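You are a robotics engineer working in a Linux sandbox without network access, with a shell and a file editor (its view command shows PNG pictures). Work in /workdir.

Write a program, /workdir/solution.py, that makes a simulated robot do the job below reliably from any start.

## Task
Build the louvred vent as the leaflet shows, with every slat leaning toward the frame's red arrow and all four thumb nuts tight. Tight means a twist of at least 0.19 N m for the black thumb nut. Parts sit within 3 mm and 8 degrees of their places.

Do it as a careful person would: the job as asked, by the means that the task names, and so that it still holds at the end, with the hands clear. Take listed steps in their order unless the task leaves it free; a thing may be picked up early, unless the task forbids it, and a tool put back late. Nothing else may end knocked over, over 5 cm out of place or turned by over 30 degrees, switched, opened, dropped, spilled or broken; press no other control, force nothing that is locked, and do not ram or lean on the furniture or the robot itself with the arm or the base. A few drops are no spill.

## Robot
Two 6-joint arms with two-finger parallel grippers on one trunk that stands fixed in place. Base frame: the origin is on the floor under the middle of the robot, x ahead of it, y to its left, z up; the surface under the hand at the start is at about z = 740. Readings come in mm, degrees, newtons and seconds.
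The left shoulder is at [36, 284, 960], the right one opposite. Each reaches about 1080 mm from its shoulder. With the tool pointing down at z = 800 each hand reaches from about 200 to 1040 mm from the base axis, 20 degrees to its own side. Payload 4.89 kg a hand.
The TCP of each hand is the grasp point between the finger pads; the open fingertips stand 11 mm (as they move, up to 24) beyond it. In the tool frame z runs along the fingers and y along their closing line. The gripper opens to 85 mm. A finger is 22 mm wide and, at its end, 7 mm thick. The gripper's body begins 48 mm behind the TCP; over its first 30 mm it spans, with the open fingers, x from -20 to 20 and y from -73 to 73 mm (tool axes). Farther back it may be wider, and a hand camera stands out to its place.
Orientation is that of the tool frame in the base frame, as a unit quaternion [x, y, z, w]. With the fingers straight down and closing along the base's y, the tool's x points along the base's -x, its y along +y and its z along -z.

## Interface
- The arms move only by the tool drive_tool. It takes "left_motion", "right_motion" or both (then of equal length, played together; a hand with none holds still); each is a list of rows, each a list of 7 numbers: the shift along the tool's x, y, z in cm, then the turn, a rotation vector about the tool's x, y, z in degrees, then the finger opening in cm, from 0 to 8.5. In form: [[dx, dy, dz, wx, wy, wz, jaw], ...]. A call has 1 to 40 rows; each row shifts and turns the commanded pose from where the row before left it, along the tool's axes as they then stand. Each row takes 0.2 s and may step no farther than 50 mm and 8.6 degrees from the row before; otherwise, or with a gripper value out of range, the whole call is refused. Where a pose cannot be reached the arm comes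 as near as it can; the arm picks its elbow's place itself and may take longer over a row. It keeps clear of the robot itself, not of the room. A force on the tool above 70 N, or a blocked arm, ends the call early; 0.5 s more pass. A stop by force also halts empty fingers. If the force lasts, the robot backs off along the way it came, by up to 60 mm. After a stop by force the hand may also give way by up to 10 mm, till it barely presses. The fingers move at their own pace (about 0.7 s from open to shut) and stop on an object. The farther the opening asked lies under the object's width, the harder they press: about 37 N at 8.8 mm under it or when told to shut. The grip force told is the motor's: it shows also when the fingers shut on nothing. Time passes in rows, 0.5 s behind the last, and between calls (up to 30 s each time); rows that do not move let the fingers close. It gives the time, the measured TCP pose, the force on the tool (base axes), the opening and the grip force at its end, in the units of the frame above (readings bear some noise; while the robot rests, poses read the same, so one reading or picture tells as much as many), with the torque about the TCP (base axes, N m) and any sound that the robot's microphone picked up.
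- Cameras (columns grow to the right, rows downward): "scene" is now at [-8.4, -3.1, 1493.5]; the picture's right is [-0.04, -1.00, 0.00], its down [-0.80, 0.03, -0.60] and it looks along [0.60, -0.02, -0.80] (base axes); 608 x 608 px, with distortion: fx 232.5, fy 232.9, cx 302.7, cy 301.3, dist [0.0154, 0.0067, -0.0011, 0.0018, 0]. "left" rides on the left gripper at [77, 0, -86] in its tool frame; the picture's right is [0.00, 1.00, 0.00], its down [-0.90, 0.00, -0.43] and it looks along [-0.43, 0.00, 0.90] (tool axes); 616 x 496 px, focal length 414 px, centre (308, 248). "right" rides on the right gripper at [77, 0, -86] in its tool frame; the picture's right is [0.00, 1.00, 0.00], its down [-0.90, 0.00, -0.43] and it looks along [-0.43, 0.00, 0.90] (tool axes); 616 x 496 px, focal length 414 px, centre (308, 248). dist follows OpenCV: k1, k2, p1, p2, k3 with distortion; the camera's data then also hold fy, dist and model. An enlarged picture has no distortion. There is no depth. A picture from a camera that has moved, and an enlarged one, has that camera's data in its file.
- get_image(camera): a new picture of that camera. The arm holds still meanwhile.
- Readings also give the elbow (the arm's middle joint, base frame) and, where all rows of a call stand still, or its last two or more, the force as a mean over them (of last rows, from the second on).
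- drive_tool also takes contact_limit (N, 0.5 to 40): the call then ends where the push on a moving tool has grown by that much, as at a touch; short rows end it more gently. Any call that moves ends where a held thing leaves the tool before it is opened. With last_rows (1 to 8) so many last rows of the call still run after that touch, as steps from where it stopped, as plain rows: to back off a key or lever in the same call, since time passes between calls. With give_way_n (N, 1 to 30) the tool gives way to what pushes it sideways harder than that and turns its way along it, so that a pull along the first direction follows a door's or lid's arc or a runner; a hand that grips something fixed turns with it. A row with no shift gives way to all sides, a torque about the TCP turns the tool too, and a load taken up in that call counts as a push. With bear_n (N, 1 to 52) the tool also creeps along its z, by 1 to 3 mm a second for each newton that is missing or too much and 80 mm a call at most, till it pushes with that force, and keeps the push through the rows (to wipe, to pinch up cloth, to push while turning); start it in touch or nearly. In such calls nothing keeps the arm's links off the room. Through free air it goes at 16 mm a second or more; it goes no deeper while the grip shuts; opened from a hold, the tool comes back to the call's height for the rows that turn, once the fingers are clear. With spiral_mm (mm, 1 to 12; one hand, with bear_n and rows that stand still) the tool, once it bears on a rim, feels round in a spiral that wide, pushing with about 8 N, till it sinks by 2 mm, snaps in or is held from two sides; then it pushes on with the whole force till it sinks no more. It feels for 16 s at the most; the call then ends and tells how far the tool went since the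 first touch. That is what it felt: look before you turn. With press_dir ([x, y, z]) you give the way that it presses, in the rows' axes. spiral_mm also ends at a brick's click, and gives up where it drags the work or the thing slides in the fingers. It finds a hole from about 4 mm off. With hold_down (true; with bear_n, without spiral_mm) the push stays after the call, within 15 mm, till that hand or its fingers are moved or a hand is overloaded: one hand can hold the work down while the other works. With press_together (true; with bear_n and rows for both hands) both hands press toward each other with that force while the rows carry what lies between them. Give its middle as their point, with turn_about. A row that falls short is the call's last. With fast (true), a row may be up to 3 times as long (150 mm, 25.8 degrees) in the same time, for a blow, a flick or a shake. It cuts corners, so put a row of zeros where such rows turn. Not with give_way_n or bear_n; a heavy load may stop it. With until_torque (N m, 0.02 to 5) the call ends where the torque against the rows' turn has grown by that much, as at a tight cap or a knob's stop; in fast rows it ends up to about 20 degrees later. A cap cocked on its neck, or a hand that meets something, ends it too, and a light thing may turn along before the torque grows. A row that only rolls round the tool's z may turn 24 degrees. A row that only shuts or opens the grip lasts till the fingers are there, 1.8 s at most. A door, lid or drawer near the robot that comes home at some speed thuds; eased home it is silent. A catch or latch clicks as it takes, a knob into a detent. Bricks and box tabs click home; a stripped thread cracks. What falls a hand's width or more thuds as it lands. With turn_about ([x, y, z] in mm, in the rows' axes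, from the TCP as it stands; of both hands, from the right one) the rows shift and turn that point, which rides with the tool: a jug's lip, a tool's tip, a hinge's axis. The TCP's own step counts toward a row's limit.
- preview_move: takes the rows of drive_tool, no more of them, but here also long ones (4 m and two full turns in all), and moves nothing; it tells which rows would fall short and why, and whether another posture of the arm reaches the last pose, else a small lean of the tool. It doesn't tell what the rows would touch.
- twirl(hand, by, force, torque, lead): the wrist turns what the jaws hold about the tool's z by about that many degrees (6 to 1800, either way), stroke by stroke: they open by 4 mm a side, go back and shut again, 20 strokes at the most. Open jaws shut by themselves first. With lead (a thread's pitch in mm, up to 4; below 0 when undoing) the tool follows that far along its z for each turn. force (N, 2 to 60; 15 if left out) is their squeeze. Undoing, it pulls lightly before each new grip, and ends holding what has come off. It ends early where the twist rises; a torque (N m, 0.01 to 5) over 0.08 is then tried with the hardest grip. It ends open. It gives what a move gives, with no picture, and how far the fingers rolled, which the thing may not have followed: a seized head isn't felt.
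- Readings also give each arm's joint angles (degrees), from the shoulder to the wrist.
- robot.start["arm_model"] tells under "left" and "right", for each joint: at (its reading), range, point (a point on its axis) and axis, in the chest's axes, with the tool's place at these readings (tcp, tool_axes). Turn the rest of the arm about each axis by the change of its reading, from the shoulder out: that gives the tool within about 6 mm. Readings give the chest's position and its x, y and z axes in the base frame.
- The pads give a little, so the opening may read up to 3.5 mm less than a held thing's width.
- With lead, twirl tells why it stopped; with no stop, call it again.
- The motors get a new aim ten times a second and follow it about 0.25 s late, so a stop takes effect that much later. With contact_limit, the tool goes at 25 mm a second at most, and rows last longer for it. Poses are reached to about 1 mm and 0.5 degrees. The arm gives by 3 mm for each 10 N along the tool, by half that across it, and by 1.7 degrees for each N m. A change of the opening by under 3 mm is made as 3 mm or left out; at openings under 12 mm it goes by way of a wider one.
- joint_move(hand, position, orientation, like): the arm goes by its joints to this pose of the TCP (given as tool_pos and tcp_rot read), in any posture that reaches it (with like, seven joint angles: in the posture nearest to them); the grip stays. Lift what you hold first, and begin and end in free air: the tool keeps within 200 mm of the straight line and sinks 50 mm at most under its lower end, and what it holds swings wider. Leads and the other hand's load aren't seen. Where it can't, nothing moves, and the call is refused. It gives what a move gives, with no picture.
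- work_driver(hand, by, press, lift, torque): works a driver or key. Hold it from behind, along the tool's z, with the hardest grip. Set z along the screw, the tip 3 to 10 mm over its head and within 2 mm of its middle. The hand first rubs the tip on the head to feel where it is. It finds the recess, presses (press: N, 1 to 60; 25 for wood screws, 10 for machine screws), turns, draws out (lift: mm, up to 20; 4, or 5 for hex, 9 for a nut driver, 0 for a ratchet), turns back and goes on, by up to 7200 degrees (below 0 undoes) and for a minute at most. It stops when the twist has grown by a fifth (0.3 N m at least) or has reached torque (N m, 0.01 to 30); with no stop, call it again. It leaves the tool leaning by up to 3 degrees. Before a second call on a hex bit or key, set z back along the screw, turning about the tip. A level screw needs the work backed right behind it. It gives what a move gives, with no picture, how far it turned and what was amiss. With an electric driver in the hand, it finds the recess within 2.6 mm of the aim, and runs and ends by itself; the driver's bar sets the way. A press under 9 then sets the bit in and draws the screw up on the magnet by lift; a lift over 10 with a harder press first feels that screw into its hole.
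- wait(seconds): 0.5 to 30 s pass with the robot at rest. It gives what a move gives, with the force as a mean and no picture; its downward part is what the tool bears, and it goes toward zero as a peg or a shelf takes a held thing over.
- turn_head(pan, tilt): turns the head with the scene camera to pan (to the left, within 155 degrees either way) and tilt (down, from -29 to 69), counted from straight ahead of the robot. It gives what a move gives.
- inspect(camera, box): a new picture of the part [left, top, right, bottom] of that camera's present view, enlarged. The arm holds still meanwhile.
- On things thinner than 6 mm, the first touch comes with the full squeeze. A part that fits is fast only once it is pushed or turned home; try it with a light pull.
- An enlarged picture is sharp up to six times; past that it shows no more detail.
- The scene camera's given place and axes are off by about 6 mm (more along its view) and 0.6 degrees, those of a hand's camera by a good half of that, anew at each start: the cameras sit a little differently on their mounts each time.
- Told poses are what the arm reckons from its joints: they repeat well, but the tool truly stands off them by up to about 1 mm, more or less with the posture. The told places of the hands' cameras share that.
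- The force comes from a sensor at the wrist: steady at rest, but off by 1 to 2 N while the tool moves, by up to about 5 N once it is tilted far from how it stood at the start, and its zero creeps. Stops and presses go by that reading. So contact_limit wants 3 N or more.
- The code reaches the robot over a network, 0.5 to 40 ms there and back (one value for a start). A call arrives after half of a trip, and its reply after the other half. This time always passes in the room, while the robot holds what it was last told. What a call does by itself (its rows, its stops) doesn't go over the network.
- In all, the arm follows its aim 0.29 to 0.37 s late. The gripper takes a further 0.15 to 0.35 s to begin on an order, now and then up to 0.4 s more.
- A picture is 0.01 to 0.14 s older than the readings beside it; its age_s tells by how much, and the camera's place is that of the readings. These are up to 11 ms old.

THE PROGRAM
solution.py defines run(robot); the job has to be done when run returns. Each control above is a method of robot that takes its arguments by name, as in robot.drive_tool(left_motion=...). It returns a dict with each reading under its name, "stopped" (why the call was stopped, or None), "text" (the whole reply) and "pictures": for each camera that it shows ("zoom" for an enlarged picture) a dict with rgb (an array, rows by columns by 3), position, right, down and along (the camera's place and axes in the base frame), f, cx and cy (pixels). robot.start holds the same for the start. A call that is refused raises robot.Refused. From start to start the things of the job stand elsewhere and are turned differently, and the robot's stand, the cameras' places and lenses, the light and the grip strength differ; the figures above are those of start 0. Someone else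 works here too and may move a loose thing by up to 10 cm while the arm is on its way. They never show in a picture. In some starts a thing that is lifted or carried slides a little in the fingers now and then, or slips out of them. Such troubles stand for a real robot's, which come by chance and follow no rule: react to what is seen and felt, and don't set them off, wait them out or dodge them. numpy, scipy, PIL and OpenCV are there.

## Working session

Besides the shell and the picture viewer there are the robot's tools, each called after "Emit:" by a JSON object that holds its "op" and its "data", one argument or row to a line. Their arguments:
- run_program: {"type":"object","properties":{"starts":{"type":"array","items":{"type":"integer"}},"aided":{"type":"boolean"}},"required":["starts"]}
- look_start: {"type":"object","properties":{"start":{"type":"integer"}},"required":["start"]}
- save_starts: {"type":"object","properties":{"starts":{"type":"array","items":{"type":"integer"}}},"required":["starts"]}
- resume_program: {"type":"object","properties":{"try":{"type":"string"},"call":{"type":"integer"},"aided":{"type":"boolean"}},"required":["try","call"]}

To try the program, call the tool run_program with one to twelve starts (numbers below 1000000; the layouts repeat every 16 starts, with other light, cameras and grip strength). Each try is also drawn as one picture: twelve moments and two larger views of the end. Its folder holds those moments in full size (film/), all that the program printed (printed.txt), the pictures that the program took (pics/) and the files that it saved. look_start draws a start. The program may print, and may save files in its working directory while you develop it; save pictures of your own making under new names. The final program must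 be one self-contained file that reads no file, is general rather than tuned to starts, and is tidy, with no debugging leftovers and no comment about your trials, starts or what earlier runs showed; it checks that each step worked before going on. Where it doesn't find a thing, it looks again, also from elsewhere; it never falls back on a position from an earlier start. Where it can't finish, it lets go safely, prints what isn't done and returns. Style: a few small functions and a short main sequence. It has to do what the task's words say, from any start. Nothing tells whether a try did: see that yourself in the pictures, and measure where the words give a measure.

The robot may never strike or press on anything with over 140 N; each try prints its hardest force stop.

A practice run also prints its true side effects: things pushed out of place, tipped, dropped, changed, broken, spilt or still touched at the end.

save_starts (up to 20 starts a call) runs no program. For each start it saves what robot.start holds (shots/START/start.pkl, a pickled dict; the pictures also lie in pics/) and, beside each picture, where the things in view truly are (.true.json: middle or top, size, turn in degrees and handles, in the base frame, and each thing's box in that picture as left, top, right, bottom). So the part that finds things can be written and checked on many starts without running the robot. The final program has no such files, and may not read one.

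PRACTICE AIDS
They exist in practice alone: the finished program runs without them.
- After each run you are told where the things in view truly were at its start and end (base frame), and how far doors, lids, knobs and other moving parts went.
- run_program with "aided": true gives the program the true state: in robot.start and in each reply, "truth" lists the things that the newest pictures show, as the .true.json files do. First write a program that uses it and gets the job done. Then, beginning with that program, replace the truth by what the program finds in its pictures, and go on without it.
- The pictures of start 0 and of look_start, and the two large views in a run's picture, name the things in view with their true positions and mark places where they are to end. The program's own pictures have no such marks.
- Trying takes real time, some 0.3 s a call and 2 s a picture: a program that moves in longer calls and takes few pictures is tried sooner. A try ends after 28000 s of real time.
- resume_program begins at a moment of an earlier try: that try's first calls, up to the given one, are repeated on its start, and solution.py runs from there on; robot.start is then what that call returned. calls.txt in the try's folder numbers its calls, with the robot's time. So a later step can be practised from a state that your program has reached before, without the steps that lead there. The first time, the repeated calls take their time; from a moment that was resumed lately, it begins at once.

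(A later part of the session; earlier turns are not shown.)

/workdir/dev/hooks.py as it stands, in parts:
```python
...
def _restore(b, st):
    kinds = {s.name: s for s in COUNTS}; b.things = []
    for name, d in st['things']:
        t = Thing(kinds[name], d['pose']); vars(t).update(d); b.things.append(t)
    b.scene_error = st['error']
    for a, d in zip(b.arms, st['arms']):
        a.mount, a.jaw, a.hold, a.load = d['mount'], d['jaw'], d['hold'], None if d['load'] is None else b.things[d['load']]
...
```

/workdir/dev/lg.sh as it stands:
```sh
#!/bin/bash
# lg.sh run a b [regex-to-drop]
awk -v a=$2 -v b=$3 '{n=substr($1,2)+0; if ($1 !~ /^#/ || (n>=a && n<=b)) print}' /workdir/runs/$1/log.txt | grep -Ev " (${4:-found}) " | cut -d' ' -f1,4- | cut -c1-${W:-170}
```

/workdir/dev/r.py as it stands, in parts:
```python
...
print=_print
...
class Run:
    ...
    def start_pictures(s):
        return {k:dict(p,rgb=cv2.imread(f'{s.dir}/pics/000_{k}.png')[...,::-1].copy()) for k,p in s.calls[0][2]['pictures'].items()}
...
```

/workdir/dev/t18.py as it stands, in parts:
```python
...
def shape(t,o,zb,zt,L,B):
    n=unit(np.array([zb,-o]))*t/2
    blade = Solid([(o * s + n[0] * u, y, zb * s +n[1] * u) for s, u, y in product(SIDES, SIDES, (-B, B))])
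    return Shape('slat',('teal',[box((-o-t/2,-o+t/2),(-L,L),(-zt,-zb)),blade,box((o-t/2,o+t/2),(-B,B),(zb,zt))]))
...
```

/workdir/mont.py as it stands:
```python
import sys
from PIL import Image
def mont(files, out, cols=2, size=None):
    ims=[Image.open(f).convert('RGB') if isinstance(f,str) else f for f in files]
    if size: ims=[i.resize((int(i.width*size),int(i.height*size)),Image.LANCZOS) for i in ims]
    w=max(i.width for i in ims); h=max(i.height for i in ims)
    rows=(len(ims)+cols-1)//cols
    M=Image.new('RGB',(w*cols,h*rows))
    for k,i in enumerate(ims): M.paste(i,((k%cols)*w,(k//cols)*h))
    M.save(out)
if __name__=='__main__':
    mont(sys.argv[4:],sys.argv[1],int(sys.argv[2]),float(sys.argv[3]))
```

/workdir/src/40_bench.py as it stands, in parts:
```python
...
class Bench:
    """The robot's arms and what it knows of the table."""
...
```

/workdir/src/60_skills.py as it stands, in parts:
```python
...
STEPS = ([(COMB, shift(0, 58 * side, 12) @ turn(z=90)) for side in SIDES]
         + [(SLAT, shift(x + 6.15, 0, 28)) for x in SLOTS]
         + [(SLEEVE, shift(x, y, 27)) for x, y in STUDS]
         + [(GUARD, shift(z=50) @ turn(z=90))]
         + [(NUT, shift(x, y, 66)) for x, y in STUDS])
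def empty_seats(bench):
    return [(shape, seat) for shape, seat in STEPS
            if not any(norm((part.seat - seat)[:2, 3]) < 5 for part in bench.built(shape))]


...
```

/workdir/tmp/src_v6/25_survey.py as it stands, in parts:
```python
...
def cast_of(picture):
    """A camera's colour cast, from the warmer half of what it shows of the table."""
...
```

```bash
cd /workdir/dev; cat > mkresume.py <<'EOF'
# mkresume.py run:n ... -> xr.py with the states embedded
from r import *
import base64, zlib
out={}
for a in sys.argv[1:]:
    s,n=a.split(':'); n=int(n); r=Run(s); P=r.start_pictures()
    out[round(r.reading(n)['time_s'])]=(r.states[n],{k:cast_of(p) for k,p in P.items()},{k:v for k,v in r.reading(n).items() if k!='truth'},n)
    print(a,r.calls[n][0],r.reading(n)['time_s'])
open('xr.py','w').write('''

# ---- dev: resume
import base64, zlib, pickle
_saved = pickle.loads(zlib.decompress(base64.b64decode(%r)))
_binit = Bench.__init__
def _binit2(self, robot):
    global cast_of
    st, casts, reading, n = _saved[min(_saved, key=lambda t: abs(t - robot.start['time_s']))]
    robot.start = dict(robot.start, pictures=casts); cast_of = lambda c: c
    _binit(self, robot); _restore(self, st)
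    if _LIMIT:
        keep = len(STEPS) - len(empty_seats(self)) + _LIMIT; del STEPS[keep:]
Bench.__init__ = _binit2
_LIMIT = 1
undone = lambda bench: [shape.name for shape, _ in empty_seats(bench)]
tighten = lambda bench, nut: None
'''%base64.b64encode(zlib.compress(pickle.dumps(out))))
EOF
W=190 ./lg.sh 028_start404 160 260; grep -nE '^ *(19[0-9]|46[2-5])\b' ../runs/028_start404/calls.txt | cut -c1-100 | head; ls ../runs/028_start404 | grep -E 'v0(1[6-9]|2[0-2])'
```

```text
#160 frame -0.1 -0.1 -0.0 0.0 0.0 0.0 0.64 frame [600.7 -26.2 740.1] yaw 81.6 tilt 0.0 pitch 0.0 (true [ 0.3  0.2 -0.1] y81 t0)
#160 seat [ 0.83 -0.15  1.08] [-0.26  2.85  0.13] 0.79 slat [591.1 -92.  769.1] yaw 81.7 tilt 2.9 pitch -0.3 (true [ 0.9  0.  -1.1] y82 t3)
#160 ===== slat [-46.35   0.    28.  ]
#160 plan 1.95 [slat [774.2 243.3 769.5] yaw -89.9 tilt 2.4 pitch -0.1 m0.71 (true [ 0.8 -0.3 -0.5] y-90 t3) left [ 0.02  6.15 33.11] [-0.  0. -1.] [2 13 0.00 False]]
#164 inspect slat [774.7 243.2 769.6] yaw -89.8 tilt 2.4 pitch 0.0 (true [ 0.3 -0.2 -0.6] y-90 t3) 0.57
#164 plan 1.92 [slat [774.7 243.2 769.6] yaw -89.8 tilt 2.4 pitch 0.0 m0.71 (true [ 0.3 -0.2 -0.6] y-90 t3) left [-0.01  6.15 33.11] [-0.  0. -1.] [2 13 0.00 False]]
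#166 last look slat [774.8 243.2 769.5] yaw -89.9 tilt 2.8 pitch -0.2 (true [ 0.2 -0.2 -0.5] y-90 t3) 0.75
#170 at grip [ 0.14 -0.02 -0.33] [0.3 0.3 0.1]
#171 gripped 2.0 [-0.2  0.4  0.8]
#172 lifted 2.0 [ 0.2  0.3 -1.2] [-0.05  0.03 -0.01]
#173 FORCED DROP slat 18 28 [ 70.24 -52.39 110.9 ]
#175 PRINT Looking again: the slat has slipped out
#181 look for slat [711.8   5.9 744.6] yaw 171.6 tilt -117.1 pitch -0.5 (true [ 0.2  0.1 -0.6] y-9 t116) 0.93
#190 overview frame 0.78
#190 survey leaflet:1 frame:1 guard:1 pin plate:1 rack:1 comb:0 slat:7 nut:4 sleeve:4
#190 ===== slat [-46.35   0.    28.  ]
#190 plan 99.75 [slat [711.4   5.6 744.6] yaw 171.7 tilt -117.1 pitch -0.5 (true [ 0.6  0.4 -0.6] y-9 t116) right [68.    6.15 38.11] [ 0.  0. -1.] [2 16 6.00 True]]
#194 inspect slat [712.2   5.7 744.5] yaw 171.5 tilt -116.6 pitch 0.1 (true [-0.2  0.3 -0.5] y-9 t116) 0.85
#194 plan 95.62 [slat [712.2   5.7 744.5] yaw 171.5 tilt -116.6 pitch 0.1 (true [-0.2  0.3 -0.5] y-9 t116) right [60.    6.15 38.11] [ 0.  0. -1.] [2 16 4.00 True]]
#196 last look slat [712.    5.7 744.7] yaw 171.5 tilt -116.5 pitch 0.2 (true [-0.   0.3 -0.7] y-9 t116) 0.90
#200 stopped [687.  -50.9 780.7] [-0.5  0.6  1. ] 16.5 the force on the tool changed
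#200 at grip [  0.36  -0.2  -13.93] [-0.5  0.6  1. ]
#201 PRINT Looking again: the fingers met something on their way down
#210 overview frame 0.77
#210 survey leaflet:1 frame:1 guard:1 pin plate:1 rack:1 comb:0 slat:7 nut:4 sleeve:4
#210 ===== slat [-46.35   0.    28.  ]
#210 plan 103.52 [slat [711.1   5.7 744.7] yaw 171.4 tilt -116.5 pitch 0.2 (true [ 0.9  0.3 -0.7] y-9 t116) left [58.47 -6.15 50.85] [-0.03 -0.21 -0.98] [2 16 9.00 True]]
#214 inspect slat [711.9   5.5 744.2] yaw 171.6 tilt -116.7 pitch -0.0 (true [ 0.1  0.5 -0.2] y-9 t116) 0.86
#214 plan 97.92 [slat [711.9   5.5 744.2] yaw 171.6 tilt -116.7 pitch -0.0 (true [ 0.1  0.5 -0.2] y-9 t116) left [58.47 -6.15 50.85] [-0.03 -0.21 -0.98] [2 16 9.00 True]]
#216 last look slat [711.9   5.8 744.3] yaw 171.6 tilt -116.9 pitch 0.2 (true [ 0.1  0.2 -0.3] y-9 t116) 0.95
#219 stopped [707.   76.4 773.6] [-0.6  0.3 -0.3] 16.5 the force on the tool changed
#219 at grip [ 0.06 -0.92 -6.89] [-0.6  0.3 -0.3]
#220 PRINT Looking again: the fingers met something on their way down
#229 overview frame 0.77
#229 survey leaflet:1 frame:1 guard:1 pin plate:1 rack:1 comb:0 slat:7 nut:4 sleeve:4
#229 ===== slat [-46.35   0.    28.  ]
#229 plan 108.58 [slat [711.7   5.7 744.3] yaw 171.4 tilt -116.9 pitch 0.2 (true [ 0.3  0.3 -0.3] y-9 t116) right [54.2   6.15 63.56] [ 0.06  0.4  -0.91] [2 16 14.00 True]]
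#233 inspect slat [712.2   5.6 744.5] yaw 171.5 tilt -116.5 pitch 0.2 (true [-0.2  0.4 -0.5] y-9 t116) 0.84
#233 plan 104.05 [slat [712.2   5.6 744.5] yaw 171.5 tilt -116.5 pitch 0.2 (true [-0.2  0.4 -0.5] y-9 t116) right [54.2   6.15 63.56] [ 0.06  0.4  -0.91] [2 16 14.00 True]]
#235 last look slat [712.    5.4 744.6] yaw 171.5 tilt -116.5 pitch -0.1 (true [-0.   0.6 -0.6] y-9 t116) 0.92
#239 stopped [683.6 -72.1 779.9] [0.2 0.6 0.7] 16.5 the force on the tool changed
#239 at grip [  0.16  -0.58 -13.88] [0.2 0.6 0.7]
#240 PRINT Looking again: the fingers met something on their way down
#249 overview frame 0.77
#249 survey leaflet:1 frame:1 guard:1 pin plate:1 rack:1 comb:0 slat:7 nut:4 sleeve:4
#249 ===== slat [-46.35   0.    28.  ]
#249 plan 152.72 [slat [711.2   5.6 744.6] yaw 171.6 tilt -116.5 pitch -0.1 (true [ 0.8  0.4 -0.6] y-9 t116) left [43.93 -6.15 73.33] [-0.09 -0.58 -0.81] [2 16 18.00 True]]
#253 inspect slat [711.7   5.5 744.2] yaw 171.6 tilt -116.7 pitch -0.1 (true [ 0.3  0.5 -0.2] y-9 t116) 0.86
#253 plan 139.77 [slat [711.7   5.5 744.2] yaw 171.6 tilt -116.7 pitch -0.1 (true [ 0.3  0.5 -0.2] y-9 t116) left [58.47 -6.15 50.85] [-0.03 -0.21 -0.98] [2 16 9.00 True]]
#255 last look slat [711.9   5.8 744.2] yaw 171.5 tilt -116.8 pitch 0.2 (true [ 0.1  0.2 -0.2] y-9 t116) 0.95
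#259 stopped [706.8  75.8 773.8] [-0.3  0.3  0.7] 15.9 the force on the tool changed 
#259 at grip [ 0.79 -0.77 -7.08] [-0.3  0.3  0.7]
#260 PRINT Looking again: the fingers met something on their way down
190:190 339.6 s inspect
191:191 347.2 s drive_tool
192:192 347.2 s get_image
193:193 349.0 s drive_tool
194:194 349.0 s get_image
195:195 356.0 s drive_tool
196:196 356.1 s get_image
197:197 357.8 s drive_tool
198:198 360.7 s drive_tool
199:199 361.6 s drive_tool
v0160_seat.jpg
v0164_inspect.jpg
v0166_last.jpg
v0181_lookfor.jpg
v0190_survey.jpg
v0194_inspect.jpg
v0196_last.jpg
v0210_survey.jpg
v0214_inspect.jpg
v0216_last.jpg
v0229_survey.jpg
```

```bash
cd /workdir/dev; W=190 ./lg.sh 028_start400 380 640 'found|at grip|stopped|overview|survey'; ls ../runs/028_start400 | grep -E 'v0(4[0-9]|5[0-6])'
```

```text
#381 frame 0.2 0.1 0.0 -0.0 0.0 0.0 0.68 frame [721.9 -88.4 740.1] yaw -95.3 tilt 0.0 pitch -0.0 (true [ 0.1  0.4 -0.1] y-95 t0)
#381 seat [ 1.18 -0.39  0.86] [-0.06  2.5  -0.03] 0.77 slat [ 717.9 -127.1  768.9] yaw -95.3 tilt 2.5 pitch -0.1 (true [ 0.1  0.1 -0.9] y-95 t3)
#381 ===== slat [58.65  0.   28.  ]
#381 plan 33.85 [slat [734.3  63.6 744.9] yaw 84.6 tilt 65.3 pitch 0.1 m0.76 (true [-0.3 -0.6 -0.9] y85 t66) right [64.29 -6.15 23.46] [ 0.21 -0.02 -0.98] [2 16 9.00 True]]
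#386 inspect slat [733.9  62.8 744.9] yaw 84.6 tilt 65.9 pitch -0.0 (true [ 0.1  0.2 -0.9] y85 t66) 0.88
#386 plan 41.37 [slat [733.9  62.8 744.9] yaw 84.6 tilt 65.9 pitch -0.0 m0.76 (true [ 0.1  0.2 -0.9] y85 t66) right [64.29 -6.15 23.46] [ 0.21 -0.02 -0.98] [2 16 9.00 True]]
#388 last look slat [733.8  62.6 745. ] yaw 84.5 tilt 66.3 pitch -0.2 (true [ 0.2  0.4 -1. ] y85 t66) 0.89
#392 PRINT Looking again: the fingers met something on their way down
#401 ===== slat [58.65  0.   28.  ]
#401 plan 54.45 [slat [761.9  89.6 757.7] yaw -80.9 tilt 97.1 pitch -0.7 (true [ 0.1  0.4 -1.7] y99 t98) left [-15.    -3.15  24.39] [-0.06  0.41 -0.91] [42 53 6.78 False]]
#405 inspect slat [762.4  90.3 757.1] yaw -81.0 tilt 97.9 pitch -0.3 (true [-0.4 -0.3 -1.1] y99 t98) 0.73
#405 plan 54.62 [slat [762.4  90.3 757.1] yaw -81.0 tilt 97.9 pitch -0.3 (true [-0.4 -0.3 -1.1] y99 t98) left [-15.    -3.45  24.69] [-0.07  0.42 -0.91] [42 53 7.03 False]]
#407 last look slat [762.1  90.1 756.7] yaw -80.9 tilt 97.8 pitch -0.0 (true [-0.1 -0.1 -0.7] y99 t98) 0.77
#412 gripped 0.0 [-1.3  0.8  7.9]
#414 PRINT Looking again: the fingers have no hold of the slat
#423 ===== slat [58.65  0.   28.  ]
#423 plan 56.16 [slat [763.2  88.3 756.7] yaw -80.5 tilt 97.8 pitch -0.0 (true [-0.2  0.7 -0.7] y99 t98) left [-30.    -3.5   24.72] [-0.07  0.42 -0.91] [42 49 8.80 False]]
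#427 inspect slat [763.3  88.7 756.8] yaw -80.2 tilt 98.0 pitch 0.0 (true [-0.3  0.3 -0.8] y99 t98) 0.73
#427 plan 55.27 [slat [763.3  88.7 756.8] yaw -80.2 tilt 98.0 pitch 0.0 (true [-0.3  0.3 -0.8] y99 t98) left [-30.    -3.54  24.74] [-0.07  0.42 -0.9 ] [42 49 8.84 False]]
#429 last look slat [762.9  88.6 756.6] yaw -80.2 tilt 98.0 pitch 0.2 (true [ 0.1  0.4 -0.6] y99 t98) 0.74
#433 gripped 0.0 [ 0.7 -0.6  4.7]
#435 PRINT Looking again: the fingers have no hold of the slat
#444 ===== slat [58.65  0.   28.  ]
#444 plan 44.11 [slat [734.3  62.6 744.2] yaw 84.9 tilt 66.3 pitch -0.2 m0.76 (true [-0.3  0.4 -0.2] y85 t66) left [68.2   6.15 24.29] [-0.21  0.02 -0.98] [2 16 10.00 True]]
#448 inspect slat [733.9  62.6 744.4] yaw 84.8 tilt 64.8 pitch 0.0 (true [ 0.1  0.4 -0.4] y85 t66) 0.84
#448 plan 135.39 [slat [733.9  62.6 744.4] yaw 84.8 tilt 64.8 pitch 0.0 m0.76 (true [ 0.1  0.4 -0.4] y85 t66) right [60.39 -6.15 50.68] [ 0.59 -0.05 -0.81] [2 16 18.00 True]]
#451 last look slat [733.9  62.6 744.4] yaw 84.8 tilt 64.6 pitch 0.1 (true [ 0.1  0.4 -0.4] y85 t66) 0.82
#455 PRINT Looking again: the fingers met something on their way down
#464 ===== slat [58.65  0.   28.  ]
#464 plan 43.34 [slat [734.1  62.7 744.4] yaw 84.8 tilt 64.6 pitch 0.1 m0.76 (true [-0.1  0.3 -0.4] y85 t66) left [68.2   6.15 24.29] [-0.21  0.02 -0.98] [2 16 10.00 True]]
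#468 inspect slat [734.   62.7 744.4] yaw 84.7 tilt 65.0 pitch 0.2 (true [-0.   0.3 -0.4] y85 t66) 0.85
#468 plan 174.88 [slat [734.   62.7 744.4] yaw 84.7 tilt 65.0 pitch 0.2 m0.76 (true [-0.   0.3 -0.4] y85 t66) right [60.39 -6.15 50.68] [ 0.59 -0.05 -0.81] [2 16 18.00 True]]
#471 last look slat [734.   62.6 744.4] yaw 84.7 tilt 64.6 pitch 0.2 (true [-0.   0.4 -0.4] y85 t66) 0.82
#475 PRINT Looking again: the fingers met something on their way down
#484 ===== slat [58.65  0.   28.  ]
#484 plan 55.33 [slat [764.2  89.7 756.8] yaw -81.9 tilt 97.7 pitch 0.2 (true [-1.2  0.3 -0.8] y99 t98) left [ 2.25 -4.04 25.62] [ 0.2   0.44 -0.88] [42 53 8.28 False]]
#488 inspect slat [763.6  90.1 756.9] yaw -81.9 tilt 98.0 pitch -0.1 (true [-0.6 -0.1 -0.9] y99 t98) 0.75
#488 plan 61.62 [slat [763.6  90.1 756.9] yaw -81.9 tilt 98.0 pitch -0.1 (true [-0.6 -0.1 -0.9] y99 t98) left [64.   -6.15 38.11] [ 0.  0. -1.] [2 20 3.00 True]]
#490 last look slat [763.5  90.2 757. ] yaw -81.9 tilt 98.0 pitch -0.2 (true [-0.5 -0.2 -1. ] y99 t98) 0.63
#494 gripped 13.3 [-1.2 -1.6  2.3]
#495 lifted 13.3 [-1.3  1.7 -1.5] [-0.25 -0.1  -0.01]
#495 set down slat [570.    0.  745.6] yaw 0.0 tilt 80.0 pitch 0.0 [ 0.31 -0.   -0.95]
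#496 FORCED DROP slat 17 18 [ -74.05 -159.4    61.32]
#498 PRINT Looking again: the slat has slipped out
#504 look for slat [564.2  -4.5 744.1] yaw 4.8 tilt 65.2 pitch 0.2 (true [-0.2 -0.5 -0.1] y5 t66) 0.93
#513 ===== slat [58.65  0.   28.  ]
#513 plan 2.89 [slat [564.3  -4.5 744.1] yaw 4.8 tilt 65.2 pitch 0.2 (true [-0.3 -0.5 -0.1] y5 t66) right [60.   -6.15 10.11] [ 0.  0. -1.] [2 20 2.00 True]]
#517 inspect slat [564.2  -4.3 744.2] yaw 4.7 tilt 65.6 pitch 0.1 (true [-0.2 -0.7 -0.2] y5 t66) 0.86
#517 plan 2.89 [slat [564.2  -4.3 744.2] yaw 4.7 tilt 65.6 pitch 0.1 (true [-0.2 -0.7 -0.2] y5 t66) right [60.   -6.15 10.11] [ 0.  0. -1.] [2 20 2.00 True]]
#519 last look slat [563.7  -4.5 744.4] yaw 4.6 tilt 65.4 pitch -0.3 (true [ 0.3 -0.5 -0.4] y5 t66) 0.93
#523 gripped 2.0 [-0.3  0.1  3.2]
#524 lifted 2.0 [ 0.4  0.5 -0.4] [-0.05  0.06  0.  ]
#526 hold 0.0 0.1 1.5 -1.4 0.0 -0.0 0.65 0.69 TRUE [ 1.2 -0.4  1.3] tilt 2 height 40
#526 frame 0.1 0.1 0.0 0.0 -0.0 0.0 0.58 frame [722.  -88.5 740.1] yaw -95.3 tilt 0.0 pitch -0.0 (true [-1.  -0.5 -0.1] y-95 t0)
#530 lowered, short by -0.71 [-1.6 -0.6  7.5] [-0.04  0.04  0.1 ]
#536 frame 0.2 -0.6 0.0 0.0 -0.0 0.1 0.66 frame [721.4 -88.6 740.1] yaw -95.1 tilt 0.0 pitch -0.0 (true [-0.4 -0.4 -0.1] y-95 t0)
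#536 seat [1.21 0.22 0.87] [0.3  3.02 0.2 ] 0.82 slat [ 716.2 -148.3  768.9] yaw -95.0 tilt 3.0 pitch 0.3 (true [-0.2  0.3 -0.9] y-95 t3)
#536 ===== slat [79.65  0.   28.  ]
#536 plan 162.72 [slat [734.   62.5 744.3] yaw 84.8 tilt 64.7 pitch 0.2 m0.76 (true [-0.   0.5 -0.3] y85 t66) right [64.29 -6.15 23.46] [ 0.21 -0.02 -0.98] [2 16 9.00 True]]
#540 inspect slat [734.1  62.8 744.7] yaw 84.7 tilt 66.4 pitch 0.1 (true [-0.1  0.2 -0.7] y85 t66) 0.91
#540 plan 43.94 [slat [734.1  62.8 744.7] yaw 84.7 tilt 66.4 pitch 0.1 m0.76 (true [-0.1  0.2 -0.7] y85 t66) left [68.2   6.15 24.29] [-0.21  0.02 -0.98] [2 16 10.00 True]]
#543 last look slat [734.   62.7 744.6] yaw 84.7 tilt 66.5 pitch 0.0 (true [ 0.   0.3 -0.6] y85 t66) 0.93
#547 PRINT Looking again: the fingers met something on their way down
#556 ===== slat [79.65  0.   28.  ]
#556 plan 162.36 [slat [733.9  62.5 744.6] yaw 84.7 tilt 66.5 pitch 0.0 m0.76 (true [ 0.1  0.5 -0.6] y85 t66) right [64.29 -6.15 23.46] [ 0.21 -0.02 -0.98] [2 16 9.00 True]]
#560 inspect slat [734.   62.5 744.9] yaw 84.7 tilt 66.4 pitch -0.0 (true [-0.   0.5 -0.9] y85 t66) 0.91
#560 plan 160.96 [slat [734.   62.5 744.9] yaw 84.7 tilt 66.4 pitch -0.0 m0.76 (true [-0.   0.5 -0.9] y85 t66) right [64.29 -6.15 23.46] [ 0.21 -0.02 -0.98] [2 16 9.00 True]]
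#562 last look slat [733.8  62.5 745. ] yaw 84.6 tilt 66.6 pitch -0.3 (true [ 0.2  0.5 -1. ] y85 t66) 0.94
#568 PRINT Looking again: the fingers met something on their way down
#577 ===== slat [79.65  0.   28.  ]
#577 plan 253.29 [slat [733.5  62.4 745. ] yaw 84.7 tilt 66.6 pitch -0.3 m0.76 (true [ 0.5  0.6 -1. ] y85 t66) right [60.39 -6.15 50.68] [ 0.59 -0.05 -0.81] [2 16 18.00 True]]
#581 inspect slat [734.1  62.6 744.8] yaw 84.7 tilt 66.3 pitch 0.1 (true [-0.1  0.4 -0.8] y85 t66) 0.91
#581 plan 200.38 [slat [734.1  62.6 744.8] yaw 84.7 tilt 66.3 pitch 0.1 m0.76 (true [-0.1  0.4 -0.8] y85 t66) right [64.29 -6.15 23.46] [ 0.21 -0.02 -0.98] [2 16 9.00 True]]
#583 last look slat [734.2  62.4 744.9] yaw 84.6 tilt 66.3 pitch -0.0 (true [-0.2  0.6 -0.9] y85 t66) 0.94
#587 PRINT Looking again: the fingers met something on their way down
#596 ===== slat [79.65  0.   28.  ]
#596 plan 292.02 [slat [733.6  62.3 744.9] yaw 84.7 tilt 66.3 pitch -0.0 m0.76 (true [ 0.4  0.7 -0.9] y85 t66) right [60.39 -6.15 50.68] [ 0.59 -0.05 -0.81] [2 16 18.00 True]]
#600 inspect slat [734.   62.6 744.8] yaw 84.7 tilt 66.4 pitch -0.0 (true [-0.   0.4 -0.8] y85 t66) 0.91
#600 plan 241.12 [slat [734.   62.6 744.8] yaw 84.7 tilt 66.4 pitch -0.0 m0.76 (true [-0.   0.4 -0.8] y85 t66) right [64.29 -6.15 23.46] [ 0.21 -0.02 -0.98] [2 16 9.00 True]]
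#602 last look slat [734.   62.5 744.8] yaw 84.7 tilt 66.4 pitch -0.1 (true [-0.   0.5 -0.8] y85 t66) 0.94
#606 PRINT Looking again: the fingers met something on their way down
#615 ===== slat [79.65  0.   28.  ]
#615 plan 332.08 [slat [733.6  62.4 744.8] yaw 84.7 tilt 66.4 pitch -0.1 m0.76 (true [ 0.4  0.6 -0.8] y85 t66) right [60.39 -6.15 50.68] [ 0.59 -0.05 -0.81] [2 16 18.00 True]]
#619 inspect slat [734.   62.5 744.7] yaw 84.7 tilt 66.7 pitch -0.0 (true [ 0.   0.5 -0.7] y85 t66) 0.90
#619 plan 281.63 [slat [734.   62.5 744.7] yaw 84.7 tilt 66.7 pitch -0.0 m0.76 (true [ 0.   0.5 -0.7] y85 t66) right [64.29 -6.15 23.46] [ 0.21 -0.02 -0.98] [2 16 9.00 True]]
#621 last look slat [734.   62.6 744.6] yaw 84.7 tilt 66.7 pitch -0.0 (true [-0.   0.4 -0.6] y85 t66) 0.95
#626 PRINT Looking again: the fingers met something on their way down
#635 ===== slat [79.65  0.   28.  ]
#635 plan 374.15 [slat [733.9  62.3 744.6] yaw 84.8 tilt 66.7 pitch -0.0 m0.76 (true [ 0.1  0.7 -0.6] y85 t66) right [60.39 -6.15 50.68] [ 0.59 -0.05 -0.81] [2 16 18.00 True]]
#639 inspect slat [734.   62.6 744.9] yaw 84.7 tilt 66.5 pitch -0.0 (true [ 0.   0.4 -0.9] y85 t66) 0.91
#639 plan 319.93 [slat [734.   62.6 744.9] yaw 84.7 tilt 66.5 pitch -0.0 m0.76 (true [ 0.   0.4 -0.9] y85 t66) right [64.29 -6.15 23.46] [ 0.21 -0.02 -0.98] [2 16 9.00 True]]
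v0401_survey.jpg
v0405_inspect.jpg
v0407_last.jpg
v0423_survey.jpg
v0427_inspect.jpg
v0429_last.jpg
v0444_survey.jpg
v0448_inspect.jpg
v0451_last.jpg
v0464_survey.jpg
v0468_inspect.jpg
v0471_last.jpg
v0484_survey.jpg
v0488_inspect.jpg
v0490_last.jpg
v0504_lookfor.jpg
v0513_survey.jpg
v0517_inspect.jpg
v0519_last.jpg
v0526_hold.jpg
v0536_seat.jpg
v0540_inspect.jpg
v0543_last.jpg
v0556_survey.jpg
v0560_inspect.jpg
v0562_last.jpg
```

```bash
cd /workdir; python mont.py tmp/m.png 1 1 runs/028_start404/v0194_inspect.jpg runs/028_start400/v0540_inspect.jpg
```

```text
(no output)
```

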